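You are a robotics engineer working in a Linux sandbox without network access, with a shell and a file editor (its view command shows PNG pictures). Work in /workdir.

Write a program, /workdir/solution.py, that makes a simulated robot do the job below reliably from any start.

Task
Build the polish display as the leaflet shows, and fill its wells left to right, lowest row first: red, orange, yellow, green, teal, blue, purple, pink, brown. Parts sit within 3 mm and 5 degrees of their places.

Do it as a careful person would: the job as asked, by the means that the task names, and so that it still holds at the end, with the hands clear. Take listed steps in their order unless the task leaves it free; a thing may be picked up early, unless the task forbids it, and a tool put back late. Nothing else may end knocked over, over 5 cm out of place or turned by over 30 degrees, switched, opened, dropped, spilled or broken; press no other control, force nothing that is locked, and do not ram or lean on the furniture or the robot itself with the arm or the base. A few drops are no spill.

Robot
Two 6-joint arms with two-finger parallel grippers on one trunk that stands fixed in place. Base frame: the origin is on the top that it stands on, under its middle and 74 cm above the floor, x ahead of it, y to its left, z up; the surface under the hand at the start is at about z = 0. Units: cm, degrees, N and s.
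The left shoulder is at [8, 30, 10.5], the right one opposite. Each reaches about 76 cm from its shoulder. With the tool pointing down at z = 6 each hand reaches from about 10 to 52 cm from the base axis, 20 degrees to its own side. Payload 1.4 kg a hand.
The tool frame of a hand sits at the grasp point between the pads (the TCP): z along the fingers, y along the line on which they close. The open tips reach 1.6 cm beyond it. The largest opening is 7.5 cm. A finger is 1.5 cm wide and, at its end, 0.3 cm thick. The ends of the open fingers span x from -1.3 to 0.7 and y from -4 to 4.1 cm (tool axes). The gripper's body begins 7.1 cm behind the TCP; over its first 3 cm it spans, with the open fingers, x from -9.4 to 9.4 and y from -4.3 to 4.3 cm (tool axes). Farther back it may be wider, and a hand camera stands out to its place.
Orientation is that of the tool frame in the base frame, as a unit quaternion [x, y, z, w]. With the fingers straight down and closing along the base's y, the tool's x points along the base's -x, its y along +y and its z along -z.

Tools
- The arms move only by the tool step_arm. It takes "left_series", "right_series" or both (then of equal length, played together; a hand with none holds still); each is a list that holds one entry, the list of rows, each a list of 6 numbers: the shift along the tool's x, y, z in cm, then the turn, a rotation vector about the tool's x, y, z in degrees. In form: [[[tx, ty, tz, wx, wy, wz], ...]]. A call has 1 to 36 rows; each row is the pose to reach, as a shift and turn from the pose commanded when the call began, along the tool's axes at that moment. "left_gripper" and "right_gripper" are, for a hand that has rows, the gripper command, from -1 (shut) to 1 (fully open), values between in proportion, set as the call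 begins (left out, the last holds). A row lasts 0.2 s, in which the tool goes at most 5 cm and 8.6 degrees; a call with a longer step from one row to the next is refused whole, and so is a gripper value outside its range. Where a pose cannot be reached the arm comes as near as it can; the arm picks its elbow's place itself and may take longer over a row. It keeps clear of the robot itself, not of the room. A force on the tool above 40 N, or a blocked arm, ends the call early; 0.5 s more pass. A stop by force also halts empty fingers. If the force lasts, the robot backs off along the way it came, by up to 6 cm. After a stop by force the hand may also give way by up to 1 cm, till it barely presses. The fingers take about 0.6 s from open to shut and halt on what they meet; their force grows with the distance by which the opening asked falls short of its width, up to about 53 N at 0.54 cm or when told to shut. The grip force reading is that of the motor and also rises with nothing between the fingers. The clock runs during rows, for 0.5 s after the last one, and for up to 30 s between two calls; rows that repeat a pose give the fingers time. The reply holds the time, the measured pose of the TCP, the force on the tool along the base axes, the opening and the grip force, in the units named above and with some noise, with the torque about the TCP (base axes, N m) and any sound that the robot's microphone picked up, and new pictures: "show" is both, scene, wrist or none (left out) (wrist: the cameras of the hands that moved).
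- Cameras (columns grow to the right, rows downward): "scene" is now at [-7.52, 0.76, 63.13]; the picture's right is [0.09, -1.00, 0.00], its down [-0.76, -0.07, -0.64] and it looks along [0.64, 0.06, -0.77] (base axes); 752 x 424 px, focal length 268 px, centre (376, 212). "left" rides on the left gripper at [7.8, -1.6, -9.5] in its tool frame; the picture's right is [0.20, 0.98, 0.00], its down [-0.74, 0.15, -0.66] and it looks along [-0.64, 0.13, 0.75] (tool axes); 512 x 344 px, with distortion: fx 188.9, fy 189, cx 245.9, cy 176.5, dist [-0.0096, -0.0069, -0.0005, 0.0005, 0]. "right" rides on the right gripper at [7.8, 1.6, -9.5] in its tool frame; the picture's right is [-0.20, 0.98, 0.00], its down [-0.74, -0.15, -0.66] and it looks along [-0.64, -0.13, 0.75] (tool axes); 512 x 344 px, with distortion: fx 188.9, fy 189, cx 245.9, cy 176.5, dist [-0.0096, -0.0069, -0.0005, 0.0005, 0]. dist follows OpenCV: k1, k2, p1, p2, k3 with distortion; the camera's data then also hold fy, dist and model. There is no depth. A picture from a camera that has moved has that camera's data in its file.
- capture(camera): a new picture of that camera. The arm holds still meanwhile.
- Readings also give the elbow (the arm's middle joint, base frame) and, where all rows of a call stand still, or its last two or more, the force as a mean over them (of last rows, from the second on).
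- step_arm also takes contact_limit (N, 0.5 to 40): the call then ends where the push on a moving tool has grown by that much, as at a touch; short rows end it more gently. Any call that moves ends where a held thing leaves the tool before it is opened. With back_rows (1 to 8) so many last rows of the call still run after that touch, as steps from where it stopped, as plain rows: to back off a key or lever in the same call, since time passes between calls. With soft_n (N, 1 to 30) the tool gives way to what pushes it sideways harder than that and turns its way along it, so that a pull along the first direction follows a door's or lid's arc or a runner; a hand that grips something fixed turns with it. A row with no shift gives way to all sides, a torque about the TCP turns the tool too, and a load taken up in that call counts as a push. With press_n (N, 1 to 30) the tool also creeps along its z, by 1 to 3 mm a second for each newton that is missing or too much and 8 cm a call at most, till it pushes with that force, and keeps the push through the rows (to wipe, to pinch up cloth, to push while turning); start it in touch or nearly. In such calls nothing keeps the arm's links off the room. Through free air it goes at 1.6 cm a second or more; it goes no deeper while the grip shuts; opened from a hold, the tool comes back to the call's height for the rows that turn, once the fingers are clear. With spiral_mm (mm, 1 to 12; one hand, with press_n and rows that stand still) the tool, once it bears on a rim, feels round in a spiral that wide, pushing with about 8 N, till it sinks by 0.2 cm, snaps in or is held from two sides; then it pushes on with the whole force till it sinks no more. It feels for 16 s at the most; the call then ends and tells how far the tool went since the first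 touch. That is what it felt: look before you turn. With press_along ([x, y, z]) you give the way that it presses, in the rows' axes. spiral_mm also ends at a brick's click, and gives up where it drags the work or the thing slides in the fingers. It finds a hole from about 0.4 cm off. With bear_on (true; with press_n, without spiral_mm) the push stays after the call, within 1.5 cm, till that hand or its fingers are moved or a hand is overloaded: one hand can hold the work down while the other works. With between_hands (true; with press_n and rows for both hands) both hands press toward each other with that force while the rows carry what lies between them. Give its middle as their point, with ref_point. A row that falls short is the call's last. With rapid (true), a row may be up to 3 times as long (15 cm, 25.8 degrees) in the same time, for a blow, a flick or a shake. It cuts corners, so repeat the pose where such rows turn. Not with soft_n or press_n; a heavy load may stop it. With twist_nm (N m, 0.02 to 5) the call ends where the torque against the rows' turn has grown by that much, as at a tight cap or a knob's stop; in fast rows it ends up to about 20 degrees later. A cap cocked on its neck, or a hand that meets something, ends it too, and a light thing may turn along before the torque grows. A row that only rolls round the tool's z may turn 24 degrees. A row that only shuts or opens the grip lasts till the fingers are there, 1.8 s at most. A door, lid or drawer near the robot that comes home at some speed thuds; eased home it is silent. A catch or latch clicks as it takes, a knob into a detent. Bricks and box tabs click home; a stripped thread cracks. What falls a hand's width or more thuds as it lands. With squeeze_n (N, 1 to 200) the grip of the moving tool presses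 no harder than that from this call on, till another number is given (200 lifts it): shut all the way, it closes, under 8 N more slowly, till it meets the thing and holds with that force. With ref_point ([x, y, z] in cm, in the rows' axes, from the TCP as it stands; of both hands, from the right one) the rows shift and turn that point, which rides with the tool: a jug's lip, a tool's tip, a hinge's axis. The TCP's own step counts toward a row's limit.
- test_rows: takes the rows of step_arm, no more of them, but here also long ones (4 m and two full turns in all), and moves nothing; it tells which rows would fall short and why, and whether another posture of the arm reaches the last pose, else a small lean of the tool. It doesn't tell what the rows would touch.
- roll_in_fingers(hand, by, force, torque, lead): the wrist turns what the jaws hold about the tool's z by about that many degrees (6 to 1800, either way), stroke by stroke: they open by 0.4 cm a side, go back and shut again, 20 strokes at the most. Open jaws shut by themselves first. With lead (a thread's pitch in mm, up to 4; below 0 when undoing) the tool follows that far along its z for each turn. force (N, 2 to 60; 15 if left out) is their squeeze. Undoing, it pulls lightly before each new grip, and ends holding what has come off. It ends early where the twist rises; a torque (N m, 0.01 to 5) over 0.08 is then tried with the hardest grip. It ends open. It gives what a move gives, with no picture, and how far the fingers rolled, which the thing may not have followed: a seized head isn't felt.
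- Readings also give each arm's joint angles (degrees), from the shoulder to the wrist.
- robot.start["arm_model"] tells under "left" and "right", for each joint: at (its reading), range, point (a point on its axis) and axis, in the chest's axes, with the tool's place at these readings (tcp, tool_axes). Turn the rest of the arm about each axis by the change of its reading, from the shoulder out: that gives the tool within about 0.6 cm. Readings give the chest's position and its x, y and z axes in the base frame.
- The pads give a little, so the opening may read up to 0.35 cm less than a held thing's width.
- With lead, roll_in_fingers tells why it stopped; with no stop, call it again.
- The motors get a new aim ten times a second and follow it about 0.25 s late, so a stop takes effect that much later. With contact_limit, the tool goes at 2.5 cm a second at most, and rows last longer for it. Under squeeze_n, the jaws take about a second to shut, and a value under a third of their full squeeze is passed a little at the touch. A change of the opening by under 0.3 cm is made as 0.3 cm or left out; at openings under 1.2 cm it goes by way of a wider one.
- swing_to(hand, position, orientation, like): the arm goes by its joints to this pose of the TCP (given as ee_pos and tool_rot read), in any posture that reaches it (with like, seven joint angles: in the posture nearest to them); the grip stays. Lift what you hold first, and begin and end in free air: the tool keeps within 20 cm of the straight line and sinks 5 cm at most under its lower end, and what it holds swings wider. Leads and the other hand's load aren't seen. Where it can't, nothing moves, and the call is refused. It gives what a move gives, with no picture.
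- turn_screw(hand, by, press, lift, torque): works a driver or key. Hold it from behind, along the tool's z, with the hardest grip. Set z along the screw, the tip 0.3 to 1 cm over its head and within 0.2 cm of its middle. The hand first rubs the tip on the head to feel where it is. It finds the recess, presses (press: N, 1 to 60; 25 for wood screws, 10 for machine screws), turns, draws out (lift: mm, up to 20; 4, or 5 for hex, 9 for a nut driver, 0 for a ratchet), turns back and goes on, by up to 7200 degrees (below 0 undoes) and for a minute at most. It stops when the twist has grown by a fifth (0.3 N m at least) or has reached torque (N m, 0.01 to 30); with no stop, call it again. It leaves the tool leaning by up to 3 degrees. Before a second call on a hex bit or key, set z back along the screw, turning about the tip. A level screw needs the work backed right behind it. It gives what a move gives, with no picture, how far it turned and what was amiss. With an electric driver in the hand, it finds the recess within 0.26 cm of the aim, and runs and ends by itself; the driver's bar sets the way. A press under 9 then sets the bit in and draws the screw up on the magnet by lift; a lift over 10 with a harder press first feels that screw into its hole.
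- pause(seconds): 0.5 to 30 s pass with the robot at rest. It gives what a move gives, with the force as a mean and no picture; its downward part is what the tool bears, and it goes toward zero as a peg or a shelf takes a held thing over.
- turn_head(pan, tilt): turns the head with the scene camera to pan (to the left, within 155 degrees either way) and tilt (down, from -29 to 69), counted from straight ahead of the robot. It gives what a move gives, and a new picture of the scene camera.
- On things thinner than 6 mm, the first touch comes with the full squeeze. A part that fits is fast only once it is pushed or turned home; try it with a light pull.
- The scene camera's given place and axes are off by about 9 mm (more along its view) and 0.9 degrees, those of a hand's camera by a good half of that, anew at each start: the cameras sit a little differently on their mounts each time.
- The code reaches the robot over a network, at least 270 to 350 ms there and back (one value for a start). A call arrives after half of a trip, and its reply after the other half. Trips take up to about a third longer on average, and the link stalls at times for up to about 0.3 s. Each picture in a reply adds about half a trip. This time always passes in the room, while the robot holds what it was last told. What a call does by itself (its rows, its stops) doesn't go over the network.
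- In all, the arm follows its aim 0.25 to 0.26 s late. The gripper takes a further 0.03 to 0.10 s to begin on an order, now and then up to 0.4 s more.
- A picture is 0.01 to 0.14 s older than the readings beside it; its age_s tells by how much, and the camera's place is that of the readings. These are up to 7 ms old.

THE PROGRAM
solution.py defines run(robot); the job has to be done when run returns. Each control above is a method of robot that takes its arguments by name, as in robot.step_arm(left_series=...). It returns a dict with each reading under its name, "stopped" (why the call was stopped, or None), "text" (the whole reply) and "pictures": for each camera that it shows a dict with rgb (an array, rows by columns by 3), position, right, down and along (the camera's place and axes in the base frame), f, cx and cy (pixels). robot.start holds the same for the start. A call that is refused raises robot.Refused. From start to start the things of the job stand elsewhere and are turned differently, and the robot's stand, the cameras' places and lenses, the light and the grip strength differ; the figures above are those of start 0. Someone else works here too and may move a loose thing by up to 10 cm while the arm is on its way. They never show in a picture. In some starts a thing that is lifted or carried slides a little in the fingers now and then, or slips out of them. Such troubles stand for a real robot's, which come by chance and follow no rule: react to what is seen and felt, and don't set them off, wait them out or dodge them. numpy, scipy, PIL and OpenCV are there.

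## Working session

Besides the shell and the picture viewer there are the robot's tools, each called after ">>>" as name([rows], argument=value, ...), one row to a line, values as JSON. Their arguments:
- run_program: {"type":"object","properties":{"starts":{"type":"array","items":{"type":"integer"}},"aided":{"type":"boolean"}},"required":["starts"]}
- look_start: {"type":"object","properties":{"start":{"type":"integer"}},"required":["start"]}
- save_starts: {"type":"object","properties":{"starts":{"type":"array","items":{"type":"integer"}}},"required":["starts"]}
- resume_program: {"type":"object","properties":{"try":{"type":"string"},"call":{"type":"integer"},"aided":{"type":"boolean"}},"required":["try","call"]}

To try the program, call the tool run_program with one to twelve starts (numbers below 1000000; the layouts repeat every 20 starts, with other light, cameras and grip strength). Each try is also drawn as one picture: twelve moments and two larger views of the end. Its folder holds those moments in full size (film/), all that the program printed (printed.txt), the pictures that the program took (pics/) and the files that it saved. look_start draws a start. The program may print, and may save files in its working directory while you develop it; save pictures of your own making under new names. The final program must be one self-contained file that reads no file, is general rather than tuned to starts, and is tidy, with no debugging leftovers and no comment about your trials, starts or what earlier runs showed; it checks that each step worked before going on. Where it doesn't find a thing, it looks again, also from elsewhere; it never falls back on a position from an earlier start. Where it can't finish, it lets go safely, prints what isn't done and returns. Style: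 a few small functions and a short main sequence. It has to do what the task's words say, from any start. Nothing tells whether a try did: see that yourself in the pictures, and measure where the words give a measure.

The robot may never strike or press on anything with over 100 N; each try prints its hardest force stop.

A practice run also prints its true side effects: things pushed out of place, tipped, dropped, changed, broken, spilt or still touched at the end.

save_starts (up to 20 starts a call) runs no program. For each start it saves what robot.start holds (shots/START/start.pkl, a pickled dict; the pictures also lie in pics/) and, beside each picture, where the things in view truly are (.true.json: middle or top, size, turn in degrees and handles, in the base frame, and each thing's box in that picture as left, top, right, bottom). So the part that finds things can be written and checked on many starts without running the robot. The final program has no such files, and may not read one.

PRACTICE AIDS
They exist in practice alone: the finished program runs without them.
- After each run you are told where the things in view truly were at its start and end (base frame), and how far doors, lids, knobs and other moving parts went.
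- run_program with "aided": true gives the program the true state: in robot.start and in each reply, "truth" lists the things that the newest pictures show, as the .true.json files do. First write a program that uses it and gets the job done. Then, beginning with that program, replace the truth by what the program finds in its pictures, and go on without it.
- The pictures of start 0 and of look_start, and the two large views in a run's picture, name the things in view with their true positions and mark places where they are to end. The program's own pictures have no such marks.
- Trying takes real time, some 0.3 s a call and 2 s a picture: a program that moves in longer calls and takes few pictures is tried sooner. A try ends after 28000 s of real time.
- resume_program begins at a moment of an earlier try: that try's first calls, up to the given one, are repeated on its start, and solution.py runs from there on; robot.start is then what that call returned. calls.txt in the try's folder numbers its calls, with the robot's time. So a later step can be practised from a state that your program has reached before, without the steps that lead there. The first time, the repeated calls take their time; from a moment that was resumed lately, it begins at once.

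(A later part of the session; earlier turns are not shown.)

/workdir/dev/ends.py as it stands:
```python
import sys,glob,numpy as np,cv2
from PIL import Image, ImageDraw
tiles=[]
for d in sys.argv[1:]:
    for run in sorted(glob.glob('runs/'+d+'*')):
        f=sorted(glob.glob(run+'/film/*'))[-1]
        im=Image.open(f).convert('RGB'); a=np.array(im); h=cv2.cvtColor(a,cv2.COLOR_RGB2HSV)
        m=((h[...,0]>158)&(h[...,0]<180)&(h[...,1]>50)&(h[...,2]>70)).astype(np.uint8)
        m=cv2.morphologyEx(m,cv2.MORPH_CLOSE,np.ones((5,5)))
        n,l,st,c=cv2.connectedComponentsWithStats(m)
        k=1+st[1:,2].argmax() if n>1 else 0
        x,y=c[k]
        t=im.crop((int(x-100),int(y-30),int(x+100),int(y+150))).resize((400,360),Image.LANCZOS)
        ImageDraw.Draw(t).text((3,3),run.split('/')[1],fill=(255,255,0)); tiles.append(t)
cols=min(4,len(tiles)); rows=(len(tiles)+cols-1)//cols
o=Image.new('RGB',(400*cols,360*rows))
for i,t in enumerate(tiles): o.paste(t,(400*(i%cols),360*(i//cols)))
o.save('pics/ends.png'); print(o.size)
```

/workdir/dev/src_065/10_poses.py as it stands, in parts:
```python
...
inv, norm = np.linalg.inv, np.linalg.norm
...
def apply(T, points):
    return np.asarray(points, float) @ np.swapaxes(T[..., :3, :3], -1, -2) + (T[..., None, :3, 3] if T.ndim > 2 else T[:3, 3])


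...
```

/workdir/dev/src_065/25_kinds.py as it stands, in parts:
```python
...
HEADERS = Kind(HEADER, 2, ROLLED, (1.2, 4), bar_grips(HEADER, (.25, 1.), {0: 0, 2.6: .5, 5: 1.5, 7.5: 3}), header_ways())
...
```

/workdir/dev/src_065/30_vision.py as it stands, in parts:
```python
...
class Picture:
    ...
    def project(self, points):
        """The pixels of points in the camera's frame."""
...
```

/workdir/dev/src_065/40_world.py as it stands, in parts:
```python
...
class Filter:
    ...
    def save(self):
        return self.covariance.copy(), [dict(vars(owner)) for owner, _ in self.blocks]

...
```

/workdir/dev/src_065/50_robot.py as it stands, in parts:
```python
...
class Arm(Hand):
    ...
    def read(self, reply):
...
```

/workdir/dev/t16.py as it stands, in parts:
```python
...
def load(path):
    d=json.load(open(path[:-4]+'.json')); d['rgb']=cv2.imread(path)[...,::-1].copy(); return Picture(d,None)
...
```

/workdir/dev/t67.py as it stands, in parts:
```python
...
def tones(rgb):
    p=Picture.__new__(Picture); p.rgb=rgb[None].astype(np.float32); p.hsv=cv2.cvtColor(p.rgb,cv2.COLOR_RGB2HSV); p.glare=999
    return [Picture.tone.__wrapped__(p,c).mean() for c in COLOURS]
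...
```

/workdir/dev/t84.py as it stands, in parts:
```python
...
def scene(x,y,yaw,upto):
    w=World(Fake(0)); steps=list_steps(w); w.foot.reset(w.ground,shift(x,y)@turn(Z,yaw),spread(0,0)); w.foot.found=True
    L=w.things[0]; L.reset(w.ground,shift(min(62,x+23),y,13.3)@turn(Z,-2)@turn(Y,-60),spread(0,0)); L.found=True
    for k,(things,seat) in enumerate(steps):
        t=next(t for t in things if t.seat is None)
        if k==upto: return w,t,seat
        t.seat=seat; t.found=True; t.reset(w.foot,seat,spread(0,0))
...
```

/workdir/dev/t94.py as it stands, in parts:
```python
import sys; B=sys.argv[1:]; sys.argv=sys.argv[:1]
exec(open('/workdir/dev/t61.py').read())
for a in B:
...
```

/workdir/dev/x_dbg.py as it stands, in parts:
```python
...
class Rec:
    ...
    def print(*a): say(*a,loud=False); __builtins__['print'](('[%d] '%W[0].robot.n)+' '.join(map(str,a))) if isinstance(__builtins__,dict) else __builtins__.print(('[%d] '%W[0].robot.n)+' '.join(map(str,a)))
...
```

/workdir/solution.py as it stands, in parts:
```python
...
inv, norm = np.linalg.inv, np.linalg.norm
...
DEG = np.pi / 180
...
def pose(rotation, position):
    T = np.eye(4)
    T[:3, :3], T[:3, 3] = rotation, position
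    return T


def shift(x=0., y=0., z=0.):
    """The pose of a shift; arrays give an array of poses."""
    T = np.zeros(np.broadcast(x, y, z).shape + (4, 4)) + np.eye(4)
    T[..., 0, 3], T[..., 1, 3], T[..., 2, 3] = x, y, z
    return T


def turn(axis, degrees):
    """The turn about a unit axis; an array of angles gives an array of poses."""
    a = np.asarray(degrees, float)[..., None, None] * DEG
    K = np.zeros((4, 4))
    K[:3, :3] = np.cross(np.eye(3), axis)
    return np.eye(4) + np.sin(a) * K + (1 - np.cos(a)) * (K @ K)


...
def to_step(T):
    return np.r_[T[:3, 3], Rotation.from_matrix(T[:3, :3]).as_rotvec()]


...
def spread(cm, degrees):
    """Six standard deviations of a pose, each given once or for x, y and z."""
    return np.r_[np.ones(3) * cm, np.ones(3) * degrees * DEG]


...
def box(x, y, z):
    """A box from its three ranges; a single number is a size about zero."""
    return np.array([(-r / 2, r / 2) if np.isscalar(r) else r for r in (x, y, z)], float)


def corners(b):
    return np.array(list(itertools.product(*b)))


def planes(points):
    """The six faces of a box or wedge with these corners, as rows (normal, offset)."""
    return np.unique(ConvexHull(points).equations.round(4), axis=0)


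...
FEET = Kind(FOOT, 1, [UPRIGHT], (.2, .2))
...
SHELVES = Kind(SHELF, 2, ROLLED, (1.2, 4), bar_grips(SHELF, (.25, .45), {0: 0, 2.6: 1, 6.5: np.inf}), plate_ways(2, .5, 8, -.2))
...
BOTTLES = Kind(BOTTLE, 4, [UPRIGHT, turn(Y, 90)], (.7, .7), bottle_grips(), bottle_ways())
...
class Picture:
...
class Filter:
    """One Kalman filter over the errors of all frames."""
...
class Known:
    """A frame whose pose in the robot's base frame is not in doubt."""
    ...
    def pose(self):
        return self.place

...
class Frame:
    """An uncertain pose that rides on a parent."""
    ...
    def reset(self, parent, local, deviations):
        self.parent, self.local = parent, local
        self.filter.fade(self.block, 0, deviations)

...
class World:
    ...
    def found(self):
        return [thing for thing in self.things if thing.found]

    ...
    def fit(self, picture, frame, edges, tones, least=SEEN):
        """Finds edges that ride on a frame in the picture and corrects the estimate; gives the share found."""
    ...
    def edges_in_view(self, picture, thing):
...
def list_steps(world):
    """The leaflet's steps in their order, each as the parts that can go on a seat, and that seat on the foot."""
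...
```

View /workdir/pics/ends.png

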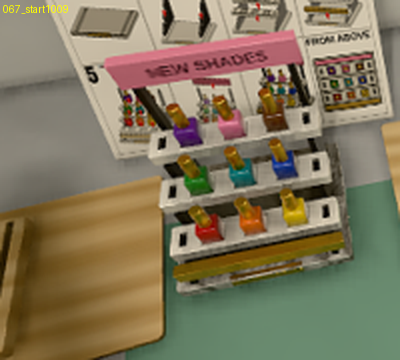

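>>> run_program(starts=[1012,1013,1014,1015])

```text
start 1012: the program ran to its end; ended at 1387 s after 491 calls; force stops 0; side effects: none; picture: runs/068_start1012/film.png
truly, at the start (base frame, cm): marble display foot middle [31.1, 8.1, 0.9], turned -89.0 degrees; stepped side panel middle [30.5, 48.8, 11.0], turned -99.0 degrees; stepped side panel middle [29.7, 43.4, 11.0], turned -99.0 degrees; white display shelf middle [27.3, 28.4, 1.6], turned -9.0 degrees; square red gel bottle middle [32.3, -24.2, 4.0], turned -90.0 degrees; square orange gel bottle middle [27.8, -38.3, 1.2], turned -154.0 degrees; square yellow gel bottle middle [50.2, -17.7, 1.3], turned 64.0 degrees; white display shelf middle [32.3, -10.0, 1.6], turned 0.0 degrees; square green gel bottle middle [44.6, -27.2, 4.0], turned -12.0 degrees; square teal gel bottle middle [16.1, -13.6, 3.2], turned -44.0 degrees; square blue gel bottle middle [39.2, -23.2, 4.0], turned -33.0 degrees; white display shelf middle [32.3, -17.2, 1.6], turned 0.0 degrees; square purple gel bottle middle [46.9, -38.3, 1.2], turned -112.0 degrees; square pink gel bottle middle [27.1, -24.2, 4.0], turned -90.0 degrees; square brown gel bottle middle [14.8, -22.8, 1.2], turned 156.0 degrees; gold front rail middle [28.2, 34.0, 1.7], turned -9.0 degrees
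truly, at the end (base frame, cm): marble display foot middle [31.1, 8.1, 0.9], turned -89.0 degrees; stepped side panel middle [31.4, -0.7, 10.6], turned -89.0 degrees; stepped side panel middle [30.9, 16.9, 10.6], turned -89.0 degrees; white display shelf middle [36.3, 8.3, 11.8], turned -88.0 degrees; square red gel bottle middle [26.1, 13.2, 7.8], turned 2.0 degrees; square orange gel bottle middle [26.3, 8.0, 7.8], turned -88.0 degrees; square yellow gel bottle middle [26.4, 2.8, 7.8], turned 91.0 degrees; white display shelf middle [31.3, 8.1, 8.3], turned 91.0 degrees; square green gel bottle middle [31.1, 13.4, 11.3], turned 91.0 degrees; square teal gel bottle middle [31.3, 8.2, 11.3], turned 1.0 degrees; square blue gel bottle middle [31.4, 3.0, 11.3], turned 3.0 degrees; white display shelf middle [26.3, 8.0, 4.8], turned 91.0 degrees; square purple gel bottle middle [36.2, 13.5, 14.8], turned 2.0 degrees; square pink gel bottle middle [36.2, 8.2, 14.8], turned 2.0 degrees; square brown gel bottle middle [36.4, 3.0, 14.8], turned -88.0 degrees; gold front rail middle [22.7, 7.9, 3.5], turned -88.0 degrees
The display is built and filled.

start 1013: the program ran to its end; ended at 1637 s after 531 calls; force stops 0; side effects: none; picture: runs/068_start1013/film.png
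truly, at the start (base frame, cm): marble display foot middle [37.4, 13.4, 0.9], turned -96.0 degrees; stepped side panel middle [32.9, 54.5, 11.0], turned -84.0 degrees; stepped side panel middle [33.4, 49.1, 11.0], turned -84.0 degrees; white display shelf middle [34.9, 34.0, 1.6], turned 6.0 degrees; square red gel bottle middle [37.3, -19.2, 4.0], turned -90.0 degrees; square orange gel bottle middle [32.1, -25.4, 4.0], turned -90.0 degrees; square yellow gel bottle middle [56.4, -19.9, 1.3], turned -167.0 degrees; white display shelf middle [37.3, -5.0, 1.6], turned 0.0 degrees; square green gel bottle middle [48.7, -32.8, 1.3], turned -178.0 degrees; square teal gel bottle middle [19.7, -8.3, 3.2], turned -8.0 degrees; square blue gel bottle middle [42.5, -19.2, 4.0], turned -90.0 degrees; white display shelf middle [37.3, -12.2, 1.6], turned 0.0 degrees; square purple gel bottle middle [39.9, -27.6, 4.0], turned -6.0 degrees; square pink gel bottle middle [32.1, -19.2, 4.0], turned -90.0 degrees; square brown gel bottle middle [19.1, -13.5, 3.2], turned 62.0 degrees; gold front rail middle [34.4, 39.5, 1.7], turned 6.0 degrees
truly, at the end (base frame, cm): marble display foot middle [37.4, 13.4, 0.9], turned -96.0 degrees; stepped side panel middle [36.5, 4.7, 10.6], turned -96.0 degrees; stepped side panel middle [38.4, 22.2, 10.6], turned -96.0 degrees; white display shelf middle [42.5, 12.9, 11.8], turned -96.0 degrees; square red gel bottle middle [33.1, 19.1, 7.8], turned -6.0 degrees; square orange gel bottle middle [32.6, 14.0, 7.8], turned -6.0 degrees; square yellow gel bottle middle [32.0, 8.8, 7.8], turned 174.0 degrees; white display shelf middle [37.5, 13.4, 8.3], turned 84.0 degrees; square green gel bottle middle [38.1, 18.6, 11.3], turned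 -5.0 degrees; square teal gel bottle middle [37.5, 13.4, 11.3], turned 84.0 degrees; square blue gel bottle middle [36.9, 8.3, 11.3], turned -6.0 degrees; white display shelf middle [32.5, 14.0, 4.8], turned 84.0 degrees; square purple gel bottle middle [43.0, 18.0, 14.8], turned -5.0 degrees; square pink gel bottle middle [42.5, 12.9, 14.8], turned 85.0 degrees; square brown gel bottle middle [41.9, 7.7, 14.8], turned -4.0 degrees; gold front rail middle [29.0, 14.3, 3.5], turned -96.0 degrees
Trying again: the brown bottle has to make way for the purple bottle.
Trying again: the pink bottle has to make way for the purple bottle.
Trying again: the pink bottle has to make way for the purple bottle.
The display is built and filled.

start 1014: the program ran to its end; ended at 1433 s after 495 calls; force stops 0; side effects: none; picture: runs/068_start1014/film.png
truly, at the start (base frame, cm): marble display foot middle [36.0, 12.4, 0.9], turned -87.0 degrees; stepped side panel middle [35.3, 53.1, 11.0], turned -89.0 degrees; stepped side panel middle [35.5, 47.7, 11.0], turned -89.0 degrees; white display shelf middle [35.8, 32.5, 1.6], turned 1.0 degrees; square red gel bottle middle [37.3, -19.2, 4.0], turned -90.0 degrees; square orange gel bottle middle [35.8, -26.4, 4.0], turned -146.0 degrees; square yellow gel bottle middle [47.7, -19.2, 4.0], turned -90.0 degrees; white display shelf middle [37.3, -5.0, 1.6], turned 0.0 degrees; square green gel bottle middle [42.5, -25.4, 4.0], turned -90.0 degrees; square teal gel bottle middle [14.7, -21.6, 3.2], turned -162.0 degrees; square blue gel bottle middle [49.9, -27.2, 4.0], turned -45.0 degrees; white display shelf middle [37.3, -12.2, 1.6], turned 0.0 degrees; square purple gel bottle middle [56.7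, -12.8, 1.3], turned -113.0 degrees; square pink gel bottle middle [23.7, -31.4, 1.3], turned 79.0 degrees; square brown gel bottle middle [20.5, -22.4, 3.2], turned 37.0 degrees; gold front rail middle [35.7, 38.1, 1.7], turned 1.0 degrees
truly, at the end (base frame, cm): marble display foot middle [36.0, 12.4, 0.9], turned -87.0 degrees; stepped side panel middle [36.4, 3.6, 10.6], turned -87.0 degrees; stepped side panel middle [35.6, 21.2, 10.6], turned -87.0 degrees; white display shelf middle [41.2, 12.6, 11.8], turned -87.0 degrees; square red gel bottle middle [30.9, 17.4, 7.8], turned 3.0 degrees; square orange gel bottle middle [31.1, 12.2, 7.8], turned -88.0 degrees; square yellow gel bottle middle [31.4, 7.0, 7.8], turned 3.0 degrees; white display shelf middle [36.1, 12.4, 8.3], turned 92.0 degrees; square green gel bottle middle [35.9, 17.6, 11.3], turned 2.0 degrees; square teal gel bottle middle [36.2, 12.4, 11.3], turned -87.0 degrees; square blue gel bottle middle [36.4, 7.2, 11.3], turned 2.0 degrees; white display shelf middle [31.1, 12.2, 4.8], turned 92.0 degrees; square purple gel bottle middle [40.9, 17.8, 14.8], turned 3.0 degrees; square pink gel bottle middle [41.2, 12.7, 14.8], turned 3.0 degrees; square brown gel bottle middle [41.4, 7.4, 14.8], turned 94.0 degrees; gold front rail middle [27.6, 12.0, 3.5], turned -87.0 degrees
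Trying again: no free way for the left arm.
Trying again: the header slid in the fingers.
The display is built and filled.

start 1015: the program ran to its end; ended at 1380 s after 481 calls; force stops 0; side effects: none; picture: runs/068_start1015/film.png
truly, at the start (base frame, cm): marble display foot middle [34.6, 4.0, 0.9], turned -91.0 degrees; stepped side panel middle [35.2, 43.9, 11.0], turned -98.0 degrees; stepped side panel middle [34.5, 38.6, 11.0], turned -98.0 degrees; white display shelf middle [32.4, 23.5, 1.6], turned -8.0 degrees; square red gel bottle middle [48.0, -33.2, 4.0], turned 128.0 degrees; square orange gel bottle middle [31.4, -33.9, 4.0], turned -90.0 degrees; square yellow gel bottle middle [47.0, -27.6, 4.0], turned -90.0 degrees; white display shelf middle [36.5, -13.5, 1.6], turned 0.0 degrees; square green gel bottle middle [41.8, -33.9, 4.0], turned -90.0 degrees; square teal gel bottle middle [19.2, -17.5, 1.3], turned -30.0 degrees; square blue gel bottle middle [40.3, -27.7, 4.0], turned -61.0 degrees; white display shelf middle [36.6, -20.7, 1.6], turned 0.0 degrees; square purple gel bottle middle [36.6, -33.9, 4.0], turned -90.0 degrees; square pink gel bottle middle [31.4, -27.7, 4.0], turned -90.0 degrees; square brown gel bottle middle [14.5, -25.2, 3.2], turned -50.0 degrees; gold front rail middle [33.2, 29.1, 1.7], turned -8.0 degrees
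truly, at the end (base frame, cm): marble display foot middle [34.6, 4.0, 0.9], turned -91.0 degrees; stepped side panel middle [34.6, -4.8, 10.6], turned -91.0 degrees; stepped side panel middle [34.7, 12.8, 10.6], turned -91.0 degrees; white display shelf middle [39.8, 4.0, 11.8], turned -91.0 degrees; square red gel bottle middle [29.8, 9.3, 7.8], turned 180.0 degrees; square orange gel bottle middle [29.8, 4.1, 7.8], turned 0.0 degrees; square yellow gel bottle middle [29.7, -1.1, 7.8], turned 0.0 degrees; white display shelf middle [34.7, 4.0, 8.3], turned 90.0 degrees; square green gel bottle middle [34.8, 9.2, 11.3], turned 0.0 degrees; square teal gel bottle middle [34.8, 4.0, 11.3], turned 0.0 degrees; square blue gel bottle middle [34.7, -1.2, 11.3], turned -89.0 degrees; white display shelf middle [29.7, 4.1, 4.8], turned 89.0 degrees; square purple gel bottle middle [39.8, 9.2, 14.8], turned 0.0 degrees; square pink gel bottle middle [39.8, 3.9, 14.8], turned 0.0 degrees; square brown gel bottle middle [39.8, -1.3, 14.8], turned 90.0 degrees; gold front rail middle [26.2, 4.1, 3.5], turned -91.0 degrees
Trying again: the blue bottle does not sit right.
The display is built and filled.
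```

>>> run_program(starts=[1016,1017,1018,1019])

```text
start 1016: the program ran to its end; ended at 1546 s after 516 calls; force stops 0; side effects: none; picture: runs/069_start1016/film.png
truly, at the start (base frame, cm): marble display foot middle [34.9, 8.1, 0.9], turned -89.0 degrees; stepped side panel middle [36.8, 49.5, 11.0], turned -95.0 degrees; stepped side panel middle [36.3, 44.1, 11.0], turned -95.0 degrees; white display shelf middle [35.0, 29.0, 1.6], turned -5.0 degrees; square red gel bottle middle [37.3, -24.2, 4.0], turned -90.0 degrees; square orange gel bottle middle [38.4, -38.6, 1.3], turned 32.0 degrees; square yellow gel bottle middle [43.3, -30.7, 4.0], turned -29.0 degrees; white display shelf middle [29.7, -9.6, 1.6], turned 173.0 degrees; square green gel bottle middle [55.6, -31.5, 1.3], turned -91.0 degrees; square teal gel bottle middle [19.9, -35.4, 3.2], turned 57.0 degrees; square blue gel bottle middle [44.5, -23.5, 4.0], turned -90.0 degrees; white display shelf middle [37.3, -17.2, 1.6], turned 0.0 degrees; square purple gel bottle middle [47.0, -10.0, 4.0], turned 119.0 degrees; square pink gel bottle middle [32.1, -24.2, 4.0], turned -90.0 degrees; square brown gel bottle middle [14.9, -13.4, 3.2], turned 23.0 degrees; gold front rail middle [35.5, 34.6, 1.7], turned -5.0 degrees
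truly, at the end (base frame, cm): marble display foot middle [34.9, 8.1, 0.9], turned -89.0 degrees; stepped side panel middle [35.0, -0.7, 10.6], turned -89.0 degrees; stepped side panel middle [34.7, 16.9, 10.6], turned -89.0 degrees; white display shelf middle [40.0, 8.2, 11.8], turned -89.0 degrees; square red gel bottle middle [29.9, 13.2, 7.8], turned 1.0 degrees; square orange gel bottle middle [30.0, 8.0, 7.8], turned 1.0 degrees; square yellow gel bottle middle [30.0, 2.8, 7.8], turned 91.0 degrees; white display shelf middle [35.0, 8.1, 8.3], turned -89.0 degrees; square green gel bottle middle [34.9, 13.3, 11.3], turned 91.0 degrees; square teal gel bottle middle [35.0, 8.1, 11.3], turned 1.0 degrees; square blue gel bottle middle [35.0, 2.9, 11.3], turned 1.0 degrees; white display shelf middle [30.0, 8.0, 4.8], turned 91.0 degrees; square purple gel bottle middle [39.9, 13.4, 14.8], turned -178.0 degrees; square pink gel bottle middle [40.0, 8.2, 14.8], turned 1.0 degrees; square brown gel bottle middle [40.1, 3.0, 14.8], turned 92.0 degrees; gold front rail middle [26.5, 7.9, 3.5], turned -89.0 degrees
Trying again: the shelf slipped out of the fingers.
Trying again: the orange bottle slipped out of the fingers.
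Trying again: the teal bottle slid in the fingers.
The display is built and filled.

start 1017: the program ran to its end; ended at 1379 s after 467 calls; force stops 0; side effects: none; picture: runs/069_start1017/film.png
truly, at the start (base frame, cm): marble display foot middle [38.2, 16.0, 0.9], turned -87.0 degrees; stepped side panel middle [36.4, 54.5, 11.0], turned -90.0 degrees; stepped side panel middle [36.4, 49.1, 11.0], turned -90.0 degrees; white display shelf middle [36.3, 33.9, 1.6], turned 0.0 degrees; square red gel bottle middle [37.3, -19.2, 4.0], turned -90.0 degrees; square orange gel bottle middle [32.1, -25.4, 4.0], turned -90.0 degrees; square yellow gel bottle middle [43.3, -32.8, 1.3], turned 159.0 degrees; white display shelf middle [37.3, -5.0, 1.6], turned 0.0 degrees; square green gel bottle middle [49.1, -27.0, 4.0], turned 116.0 degrees; square teal gel bottle middle [20.4, -17.5, 3.2], turned -82.0 degrees; square blue gel bottle middle [37.9, -27.3, 4.0], turned -157.0 degrees; white display shelf middle [37.3, -12.2, 1.6], turned 0.0 degrees; square purple gel bottle middle [50.1, -18.2, 4.0], turned 94.0 degrees; square pink gel bottle middle [32.1, -19.2, 4.0], turned -90.0 degrees; square brown gel bottle middle [12.5, -12.1, 3.2], turned 167.0 degrees; gold front rail middle [40.6, 39.8, 1.7], turned -8.0 degrees
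truly, at the end (base frame, cm): marble display foot middle [38.2, 16.0, 0.9], turned -87.0 degrees; stepped side panel middle [38.8, 7.2, 10.6], turned -87.0 degrees; stepped side panel middle [37.7, 24.8, 10.6], turned -87.0 degrees; white display shelf middle [43.4, 16.3, 11.8], turned -87.0 degrees; square red gel bottle middle [33.1, 20.9, 7.8], turned 3.0 degrees; square orange gel bottle middle [33.3, 15.7, 7.8], turned 3.0 degrees; square yellow gel bottle middle [33.7, 10.5, 7.8], turned -86.0 degrees; white display shelf middle [38.4, 16.0, 8.3], turned -87.0 degrees; square green gel bottle middle [38.1, 21.2, 11.3], turned 94.0 degrees; square teal gel bottle middle [38.4, 16.0, 11.3], turned 4.0 degrees; square blue gel bottle middle [38.7, 10.8, 11.3], turned -176.0 degrees; white display shelf middle [33.4, 15.7, 4.8], turned 93.0 degrees; square purple gel bottle middle [43.1, 21.5, 14.8], turned 95.0 degrees; square pink gel bottle middle [43.4, 16.3, 14.8], turned 3.0 degrees; square brown gel bottle middle [43.7, 11.1, 14.8], turned -86.0 degrees; gold front rail middle [29.8, 15.5, 3.5], turned -87.0 degrees
The display is built and filled.

start 1018: the program ran to its end; ended at 1464 s after 486 calls; force stops 0; side effects: none; picture: runs/069_start1018/film.png
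truly, at the start (base frame, cm): marble display foot middle [36.8, 10.7, 0.9], turned -91.0 degrees; stepped side panel middle [35.1, 47.8, 11.0], turned -88.0 degrees; stepped side panel middle [35.3, 42.4, 11.0], turned -88.0 degrees; white display shelf middle [36.0, 27.2, 1.6], turned 2.0 degrees; square red gel bottle middle [55.9, -14.0, 1.3], turned -168.0 degrees; square orange gel bottle middle [28.2, -37.6, 1.3], turned 170.0 degrees; square yellow gel bottle middle [55.9, -27.6, 1.3], turned 170.0 degrees; white display shelf middle [37.3, -10.0, 1.6], turned 0.0 degrees; square green gel bottle middle [40.5, -38.1, 1.3], turned -17.0 degrees; square teal gel bottle middle [16.3, -13.6, 3.2], turned 157.0 degrees; square blue gel bottle middle [39.3, -27.9, 4.0], turned 93.0 degrees; white display shelf middle [37.3, -17.2, 1.6], turned 0.0 degrees; square purple gel bottle middle [45.8, -37.2, 1.3], turned 2.0 degrees; square pink gel bottle middle [32.1, -24.2, 4.0], turned -90.0 degrees; square brown gel bottle middle [21.4, -35.3, 3.2], turned -6.0 degrees; gold front rail middle [35.7, 32.8, 1.7], turned 2.0 degrees
truly, at the end (base frame, cm): marble display foot middle [36.8, 10.7, 0.9], turned -91.0 degrees; stepped side panel middle [36.8, 1.9, 10.6], turned -91.0 degrees; stepped side panel middle [36.9, 19.5, 10.6], turned -91.0 degrees; white display shelf middle [42.0, 10.7, 11.8], turned -91.0 degrees; square red gel bottle middle [32.0, 15.9, 7.8], turned 89.0 degrees; square orange gel bottle middle [32.0, 10.8, 7.8], turned -90.0 degrees; square yellow gel bottle middle [31.9, 5.5, 7.8], turned 90.0 degrees; white display shelf middle [32.0, 10.8, 4.8], turned 89.0 degrees; square green gel bottle middle [37.0, 15.9, 11.3], turned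 90.0 degrees; square teal gel bottle middle [36.9, 10.7, 11.3], turned -91.0 degrees; square blue gel bottle middle [36.9, 5.5, 11.3], turned -180.0 degrees; white display shelf middle [37.0, 10.7, 8.3], turned 89.0 degrees; square purple gel bottle middle [42.0, 15.9, 14.8], turned 90.0 degrees; square pink gel bottle middle [42.0, 10.6, 14.8], turned -1.0 degrees; square brown gel bottle middle [41.9, 5.5, 14.8], turned 91.0 degrees; gold front rail middle [28.4, 10.8, 3.5], turned -91.0 degrees
Trying again: the fingers met something at the shelf.
The display is built and filled.

start 1019: the program ran to its end; ended at 1413 s after 479 calls; force stops 0; side effects: none; picture: runs/069_start1019/film.png
truly, at the start (base frame, cm): marble display foot middle [38.0, 12.4, 0.9], turned -100.0 degrees; stepped side panel middle [36.6, 52.8, 11.0], turned -95.0 degrees; stepped side panel middle [36.1, 47.4, 11.0], turned -95.0 degrees; white display shelf middle [34.8, 32.3, 1.6], turned -5.0 degrees; square red gel bottle middle [37.3, -19.2, 4.0], turned -90.0 degrees; square orange gel bottle middle [32.1, -25.4, 4.0], turned -90.0 degrees; square yellow gel bottle middle [45.4, -20.5, 4.0], turned 136.0 degrees; white display shelf middle [37.3, -5.0, 1.6], turned 0.0 degrees; square green gel bottle middle [47.9, -26.0, 4.0], turned 104.0 degrees; square teal gel bottle middle [18.2, -18.2, 1.2], turned 140.0 degrees; square blue gel bottle middle [47.5, -12.5, 4.0], turned -95.0 degrees; white display shelf middle [32.2, -12.2, 1.6], turned 179.0 degrees; square purple gel bottle middle [36.4, -33.2, 1.2], turned -145.0 degrees; square pink gel bottle middle [32.1, -19.2, 4.0], turned -90.0 degrees; square brown gel bottle middle [15.1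, -15.1, 3.2], turned -113.0 degrees; gold front rail middle [35.3, 37.9, 1.7], turned -5.0 degrees
truly, at the end (base frame, cm): marble display foot middle [38.0, 12.4, 0.9], turned -100.0 degrees; stepped side panel middle [36.5, 3.7, 10.6], turned -100.0 degrees; stepped side panel middle [39.5, 21.1, 10.6], turned -100.0 degrees; white display shelf middle [43.0, 11.5, 11.8], turned -100.0 degrees; square red gel bottle middle [34.1, 18.3, 7.8], turned -9.0 degrees; square orange gel bottle middle [33.2, 13.2, 7.8], turned -10.0 degrees; square yellow gel bottle middle [32.3, 8.1, 7.8], turned -101.0 degrees; white display shelf middle [38.1, 12.4, 8.3], turned 80.0 degrees; square green gel bottle middle [39.0, 17.5, 11.3], turned 170.0 degrees; square teal gel bottle middle [38.1, 12.4, 11.3], turned -99.0 degrees; square blue gel bottle middle [37.2, 7.3, 11.3], turned -9.0 degrees; white display shelf middle [33.2, 13.2, 4.8], turned -100.0 degrees; square purple gel bottle middle [43.9, 16.7, 14.8], turned -99.0 degrees; square pink gel bottle middle [43.1, 11.5, 14.8], turned -10.0 degrees; square brown gel bottle middle [42.2, 6.4, 14.8], turned -10.0 degrees; gold front rail middle [29.7, 13.8, 3.5], turned -100.0 degrees
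Trying again: the shelf did not go in.
The display is built and filled.
```

```bash
cd /workdir; cat > dev/measure.py <<'EOF'
import numpy as np
# foot, panel-, panel+, top shelf, red, orange, yellow, mid shelf, green, teal, blue, low shelf, purple, pink, brown, rail : x y z turn
D={1010:"37.9 22.7 .9 -80;39.4 14 10.6 -80;36.4 31.3 10.6 -80;43 23.5 11.8 -80;32.2 26.9 7.8 -79;33.1 21.8 7.8 9;34 16.7 7.8 100;38.1 22.7 8.3 -80;37.2 27.8 11.3 -80;38.1 22.7 11.3 -79;39 17.5 11.3 -80;33.1 21.8 4.8 -80;42.1 28.6 14.8 -169;43 23.5 14.8 9;43.9 18.4 14.8 -170;29.6 21.2 3.5 -80",
1011:"36.6 14.2 .9 -88;37 5.4 10.6 -88;36.4 23 10.6 -88;41.8 14.4 11.8 -88;31.6 19.2 7.8 2;31.8 14 7.8 2;32 8.8 7.8 -178;36.8 14.2 8.3 -88;36.6 19.4 11.3 -179;36.7 14.2 11.3 92;37 9 11.3 -88;31.8 14 4.8 92;41.7 19.5 14.8 2;41.8 14.3 14.8 -88;42 9.1 14.8 -87;28.3 13.9 3.5 -88",
1012:"31.1 8.1 .9 -89;31.4 -.7 10.6 -89;30.9 16.9 10.6 -89;36.3 8.3 11.8 -88;26.1 13.2 7.8 2;26.3 8 7.8 -88;26.4 2.8 7.8 91;31.3 8.1 8.3 91;31.1 13.4 11.3 91;31.3 8.2 11.3 1;31.4 3 11.3 3;26.3 8 4.8 91;36.2 13.5 14.8 2;36.2 8.2 14.8 2;36.4 3 14.8 -88;22.7 7.9 3.5 -88",
1013:"37.4 13.4 .9 -96;36.5 4.7 10.6 -96;38.4 22.2 10.6 -96;42.5 12.9 11.8 -96;33.1 19.1 7.8 -6;32.6 14 7.8 -6;32 8.8 7.8 174;37.5 13.4 8.3 84;38.1 18.6 11.3 -5;37.5 13.4 11.3 84;36.9 8.3 11.3 -6;32.5 14 4.8 84;43 18 14.8 -5;42.5 12.9 14.8 85;41.9 7.7 14.8 -4;29 14.3 3.5 -96",
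1014:"36 12.4 .9 -87;36.4 3.6 10.6 -87;35.6 21.2 10.6 -87;41.2 12.6 11.8 -87;30.9 17.4 7.8 3;31.1 12.2 7.8 -88;31.4 7 7.8 3;36.1 12.4 8.3 92;35.9 17.6 11.3 2;36.2 12.4 11.3 -87;36.4 7.2 11.3 2;31.1 12.2 4.8 92;40.9 17.8 14.8 3;41.2 12.7 14.8 3;41.4 7.4 14.8 94;27.6 12 3.5 -87",
1015:"34.6 4 .9 -91;34.6 -4.8 10.6 -91;34.7 12.8 10.6 -91;39.8 4 11.8 -91;29.8 9.3 7.8 180;29.8 4.1 7.8 0;29.7 -1.1 7.8 0;34.7 4 8.3 90;34.8 9.2 11.3 0;34.8 4 11.3 0;34.7 -1.2 11.3 -89;29.7 4.1 4.8 89;39.8 9.2 14.8 0;39.8 3.9 14.8 0;39.8 -1.3 14.8 90;26.2 4.1 3.5 -91",
1016:"34.9 8.1 .9 -89;35 -.7 10.6 -89;34.7 16.9 10.6 -89;40 8.2 11.8 -89;29.9 13.2 7.8 1;30 8 7.8 1;30 2.8 7.8 91;35 8.1 8.3 -89;34.9 13.3 11.3 91;35 8.1 11.3 1;35 2.9 11.3 1;30 8 4.8 91;39.9 13.4 14.8 -178;40 8.2 14.8 1;40.1 3 14.8 92;26.5 7.9 3.5 -89",
1017:"38.2 16 .9 -87;38.8 7.2 10.6 -87;37.7 24.8 10.6 -87;43.4 16.3 11.8 -87;33.1 20.9 7.8 3;33.3 15.7 7.8 3;33.7 10.5 7.8 -86;38.4 16 8.3 -87;38.1 21.2 11.3 94;38.4 16 11.3 4;38.7 10.8 11.3 -176;33.4 15.7 4.8 93;43.1 21.5 14.8 95;43.4 16.3 14.8 3;43.7 11.1 14.8 -86;29.8 15.5 3.5 -87",
1018:"36.8 10.7 .9 -91;36.8 1.9 10.6 -91;36.9 19.5 10.6 -91;42 10.7 11.8 -91;32 15.9 7.8 89;32 10.8 7.8 -90;31.9 5.5 7.8 90;37 10.7 8.3 89;37 15.9 11.3 90;36.9 10.7 11.3 -91;36.9 5.5 11.3 -180;32 10.8 4.8 89;42 15.9 14.8 90;42 10.6 14.8 -1;41.9 5.5 14.8 91;28.4 10.8 3.5 -91",
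1019:"38 12.4 .9 -100;36.5 3.7 10.6 -100;39.5 21.1 10.6 -100;43 11.5 11.8 -100;34.1 18.3 7.8 -9;33.2 13.2 7.8 -10;32.3 8.1 7.8 -101;38.1 12.4 8.3 80;39 17.5 11.3 170;38.1 12.4 11.3 -99;37.2 7.3 11.3 -9;33.2 13.2 4.8 -100;43.9 16.7 14.8 -99;43.1 11.5 14.8 -10;42.2 6.4 14.8 -10;29.7 13.8 3.5 -100"}
row=lambda x,z:[(x,y,z) for y in(5.2,0,-5.2)]
W=np.array([(0,-8.8,10.6),(0,8.8,10.6),(5.1,0,11.8),*row(-4.9,7.8),(.1,0,8.3),*row(.1,11.3),(-4.9,0,4.8),*row(5.1,14.8),(-8.4,0,3.5)])
FOOTS={}
for s,t in D.items():
    a=np.array([r.split() for r in t.split(';')],float); y=np.radians(a[0,3]+90); FOOTS[s]=a[0]
    R=np.array([[np.cos(y),-np.sin(y),0],[np.sin(y),np.cos(y),0],[0,0,1]])
    e=np.linalg.norm(a[1:,:3]-(W@R.T+(*a[0,:2],0)),axis=1); d=np.abs((a[1:,3]-a[0,3]+45)%90-45)
    if __name__=='__main__': print(s,'worst %.1f mm, %.0f deg'%(10*e.max(),d.max()))
EOF
python3 dev/measure.py; ls runs/069_start1019/pics | grep scene | tail -2; python3 -c "
import json,glob
from PIL import Image
print(json.load(open(sorted(glob.glob('runs/069_start1019/pics/*scene.json'))[-1])), Image.open(sorted(glob.glob('runs/069_start1019/film/*'))[-1]).size)"; python3 dev/ends.py 068_ 069_
```

```text
1010 worst 1.4 mm, 1 deg
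1011 worst 2.0 mm, 1 deg
1012 worst 1.5 mm, 2 deg
1013 worst 1.1 mm, 2 deg
1014 worst 1.3 mm, 1 deg
1015 worst 1.9 mm, 2 deg
1016 worst 0.9 mm, 1 deg
1017 worst 1.4 mm, 2 deg
1018 worst 1.5 mm, 2 deg
1019 worst 0.8 mm, 1 deg
007_scene.json
007_scene.png
{'position': [-8.32, -2.05, 62.42], 'right': [-0.2579, -0.9662, 0.0], 'down': [-0.7912, 0.2112, -0.574], 'along': [0.5546, -0.148, -0.8189], 'f': 286.4, 'cx': 376.0, 'cy': 212.0, 'age_s': 0.033} (640, 400)
(1600, 720)
```

View /workdir/pics/ends.png

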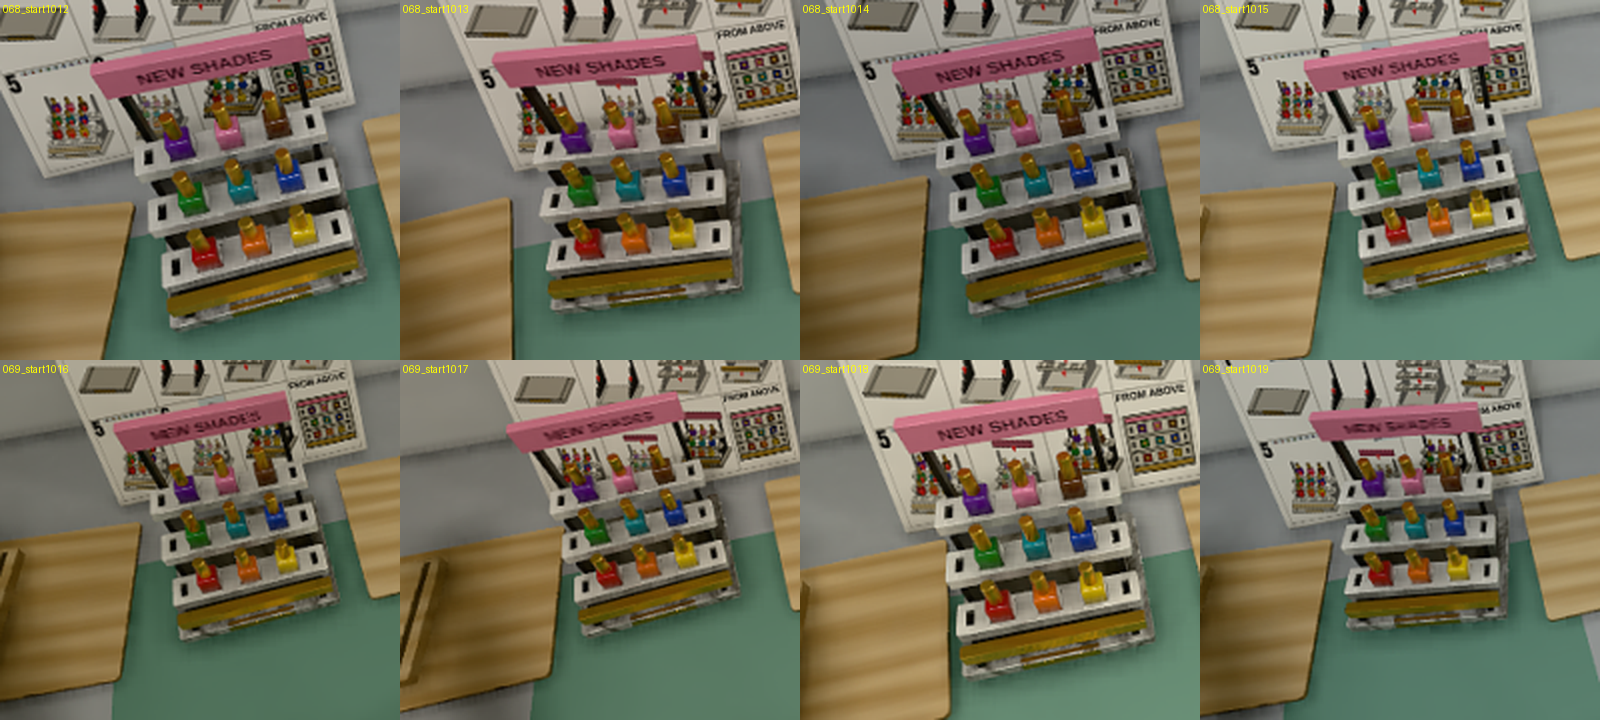

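```bash
cd /workdir; cat > dev/measure_header.py <<'EOF'
import sys,glob,json,numpy as np,cv2
sys.dont_write_bytecode=True
sys.path[:0]=['/workdir','/workdir/dev']
from solution import *
from measure import FOOTS
from PIL import Image, ImageDraw
tiles=[]
for s,f in FOOTS.items():
    run=glob.glob(f'runs/06[5-9]_start{s}')[0]
    c=json.load(open(sorted(glob.glob(run+'/pics/*scene.json'))[-1]))
    im=np.array(Image.open(sorted(glob.glob(run+'/film/*'))[-1]).convert('RGB'))
    rows=np.flatnonzero(im[:,100:].max((1,2))>8); im=cv2.resize(im[rows[0]:rows[-1]+1],(752,424),interpolation=cv2.INTER_CUBIC)
    flt=Filter(); ground,neck=Known(flt),Known(flt)
    neck.place=pose(Rotation.from_matrix(np.c_[c['right'],c['down'],c['along']]).as_matrix(),c['position'])
    w=World.__new__(World); w.filter,w.ground,w.things=flt,ground,[]
    head=Frame(neck,np.eye(4),spread((.5,.5,.8),.7))
    F=shift(f[0],f[1])@turn(Z,f[3]+90)
    for things,seat in list_steps(w):
        t=next(t for t in things if not t.found); t.reset(ground,F@seat,spread(.03,.2)); t.found=True
    w.foot.reset(ground,F,spread(.03,.2)); w.foot.found=True
    pic=Picture({**c,'rgb':im},head,planes(corners(box(1,1,(-99,-98))))[None])
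    hd=w.things[-1]; seat=hd.local.copy()
    for _ in range(2):
        for t in w.found():
            if t.kind in(SHELVES,FEET,BOTTLES): w.fit(pic,t,w.edges_in_view(pic,t),t.tones)
    hd.reset(ground,seat,spread((.03,.7,.7),(4,.5,.5)))
    share=w.fit(pic,hd,w.edges_in_view(pic,hd),hd.tones)
    e=to_step(inv(seat)@hd.pose())
    print(s,'edges found %.2f  sideways %+.1f mm  up %+.1f mm  roll %+.1f deg'%(share,10*e[1],10*e[2],e[3]/DEG))
EOF
python3 dev/measure_header.py; cmp solution.py runs/069_start1019/solution.py && echo "solution.py is the tested file"; grep -n "#" solution.py | grep -iE "start|trial|run |debug|earlier"
```

```text
1010 edges found 0.14  sideways +0.0 mm  up +0.0 mm  roll +0.0 deg
1011 edges found 0.74  sideways -6.6 mm  up -37.6 mm  roll -0.1 deg
1012 edges found 0.81  sideways +8.1 mm  up -33.8 mm  roll -0.1 deg
1013 edges found 0.87  sideways -0.6 mm  up +2.2 mm  roll -0.4 deg
1014 edges found 0.78  sideways +4.9 mm  up -32.9 mm  roll +0.3 deg
1015 edges found 0.97  sideways +0.0 mm  up +1.5 mm  roll -0.2 deg
1016 edges found 0.79  sideways -3.6 mm  up -37.2 mm  roll -0.9 deg
1017 edges found 0.79  sideways +3.5 mm  up -37.1 mm  roll -0.5 deg
1018 edges found 0.15  sideways +0.0 mm  up +0.0 mm  roll +0.0 deg
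1019 edges found 0.78  sideways +5.6 mm  up -35.1 mm  roll -0.3 deg
solution.py is the tested file
```

```bash
cd /workdir; python3 - <<'EOF'
s=open('dev/measure_header.py').read()
s=s.replace("    for _ in range(2):\n","    shares=[]\n    for _ in range(2):\n").replace("w.fit(pic,t,w.edges_in_view(pic,t),t.tones)\n","shares.append(w.fit(pic,t,w.edges_in_view(pic,t),t.tones))\n")
s+='''    print('   frame rows',rows[0],rows[-1],'other fits %.2f'%np.mean(shares))
    big=cv2.resize(im,None,fx=2,fy=2,interpolation=cv2.INTER_CUBIC); hd.local=seat
    for t in w.found():
        if t.kind in(SHELVES,HEADERS,FEET):
            for p in pic.project(apply(inv(head.pose())@t.pose(),w.edges_in_view(pic,t)[:,:3])): cv2.circle(big,tuple((2*p+.5).round().astype(int)),0,(0,255,0),-1)
    x,y=(2*pic.project(apply(inv(head.pose())@F,[(0,0,13)]))[0]).astype(int); tiles.append(Image.fromarray(big).crop((x-200,y-200,x+200,y+200)))
o=Image.new('RGB',(1600,400))
for i,k in enumerate((0,1,3,9)): o.paste(tiles[k],(400*i,0))
o.save('pics/header_overlay.png')
'''
open('dev/measure_header.py','w').write(s)
EOF
python3 dev/measure_header.py
```

```text
1010 edges found 0.14  sideways +0.0 mm  up +0.0 mm  roll +0.0 deg
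   frame rows 19 379 other fits 0.21
1011 edges found 0.74  sideways -6.6 mm  up -37.6 mm  roll -0.1 deg
   frame rows 19 379 other fits 0.19
1012 edges found 0.81  sideways +8.1 mm  up -33.8 mm  roll -0.1 deg
   frame rows 19 379 other fits 0.19
1013 edges found 0.87  sideways -0.6 mm  up +2.2 mm  roll -0.4 deg
   frame rows 19 379 other fits 0.91
1014 edges found 0.78  sideways +4.9 mm  up -32.9 mm  roll +0.3 deg
   frame rows 19 379 other fits 0.23
1015 edges found 0.97  sideways +0.0 mm  up +1.5 mm  roll -0.2 deg
   frame rows 19 379 other fits 0.90
1016 edges found 0.79  sideways -3.6 mm  up -37.2 mm  roll -0.9 deg
   frame rows 19 379 other fits 0.25
1017 edges found 0.79  sideways +3.5 mm  up -37.1 mm  roll -0.5 deg
   frame rows 19 379 other fits 0.20
1018 edges found 0.15  sideways +0.0 mm  up +0.0 mm  roll +0.0 deg
   frame rows 19 379 other fits 0.18
1019 edges found 0.78  sideways +5.6 mm  up -35.1 mm  roll -0.3 deg
   frame rows 19 379 other fits 0.19
```

View /workdir/pics/header_overlay.png

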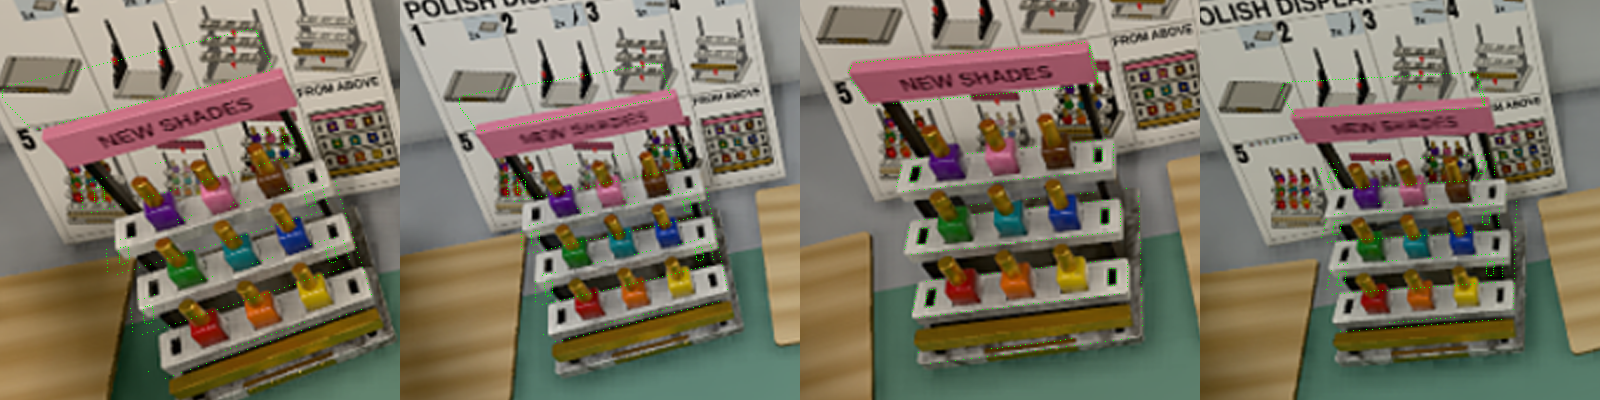

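```bash
cd /workdir; sed -i 's/        for t in w.found():\n            if t.kind in(SHELVES,FEET,BOTTLES)//' dev/measure_header.py; python3 - <<'EOF'
s=open('dev/measure_header.py').read()
s=s.replace("        for t in w.found():\n            if t.kind in(SHELVES,FEET,BOTTLES)","        for t in sorted(w.found(),key=lambda t:(t.tones[0] not in('green','blue','purple','red'),t.kind is not BOTTLES)):\n            if t.kind in(SHELVES,FEET,BOTTLES)")
open('dev/measure_header.py','w').write(s)
EOF
python3 dev/measure_header.py | paste - -
```

```text
1010 edges found 0.88  sideways -0.5 mm  up +1.2 mm  roll -0.2 deg	   frame rows 19 379 other fits 0.92
1011 edges found 0.92  sideways -0.6 mm  up +1.4 mm  roll -0.2 deg	   frame rows 19 379 other fits 0.93
1012 edges found 0.98  sideways -0.6 mm  up +1.9 mm  roll -0.1 deg	   frame rows 19 379 other fits 0.92
1013 edges found 0.86  sideways -0.9 mm  up +2.2 mm  roll -0.4 deg	   frame rows 19 379 other fits 0.91
1014 edges found 0.93  sideways -0.3 mm  up +1.4 mm  roll -0.3 deg	   frame rows 19 379 other fits 0.92
1015 edges found 0.95  sideways -0.1 mm  up +1.3 mm  roll -0.1 deg	   frame rows 19 379 other fits 0.91
1016 edges found 0.96  sideways -0.1 mm  up +1.5 mm  roll -0.4 deg	   frame rows 19 379 other fits 0.91
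1017 edges found 0.97  sideways +0.1 mm  up +1.1 mm  roll -0.2 deg	   frame rows 19 379 other fits 0.90
1018 edges found 0.95  sideways -0.5 mm  up +1.4 mm  roll -0.1 deg	   frame rows 19 379 other fits 0.93
1019 edges found 0.94  sideways -1.1 mm  up +0.6 mm  roll +0.1 deg	   frame rows 19 379 other fits 0.90
```

View /workdir/pics/header_overlay.png

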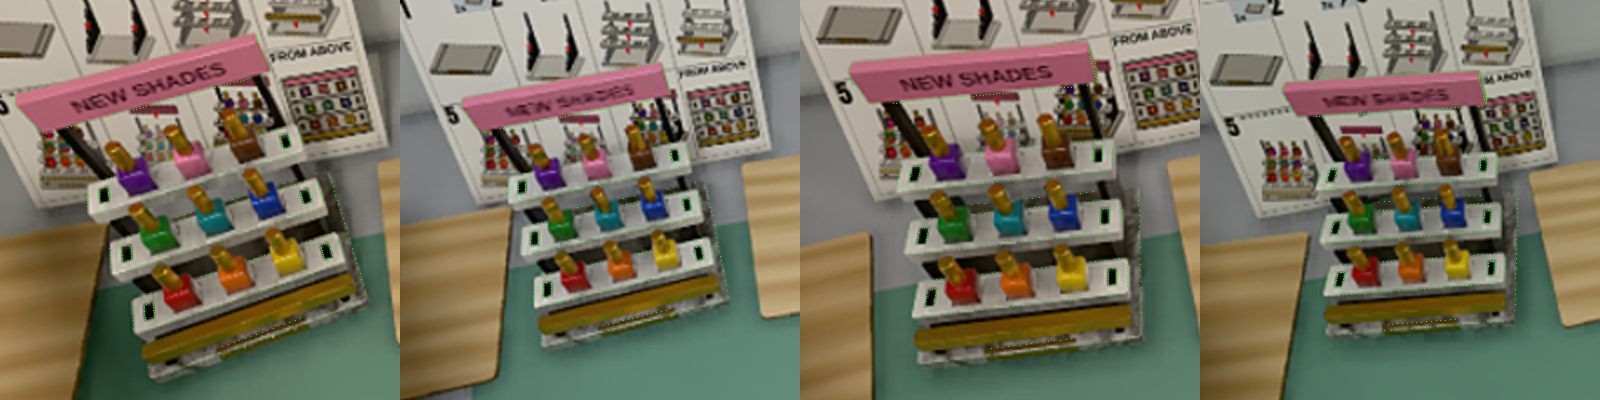

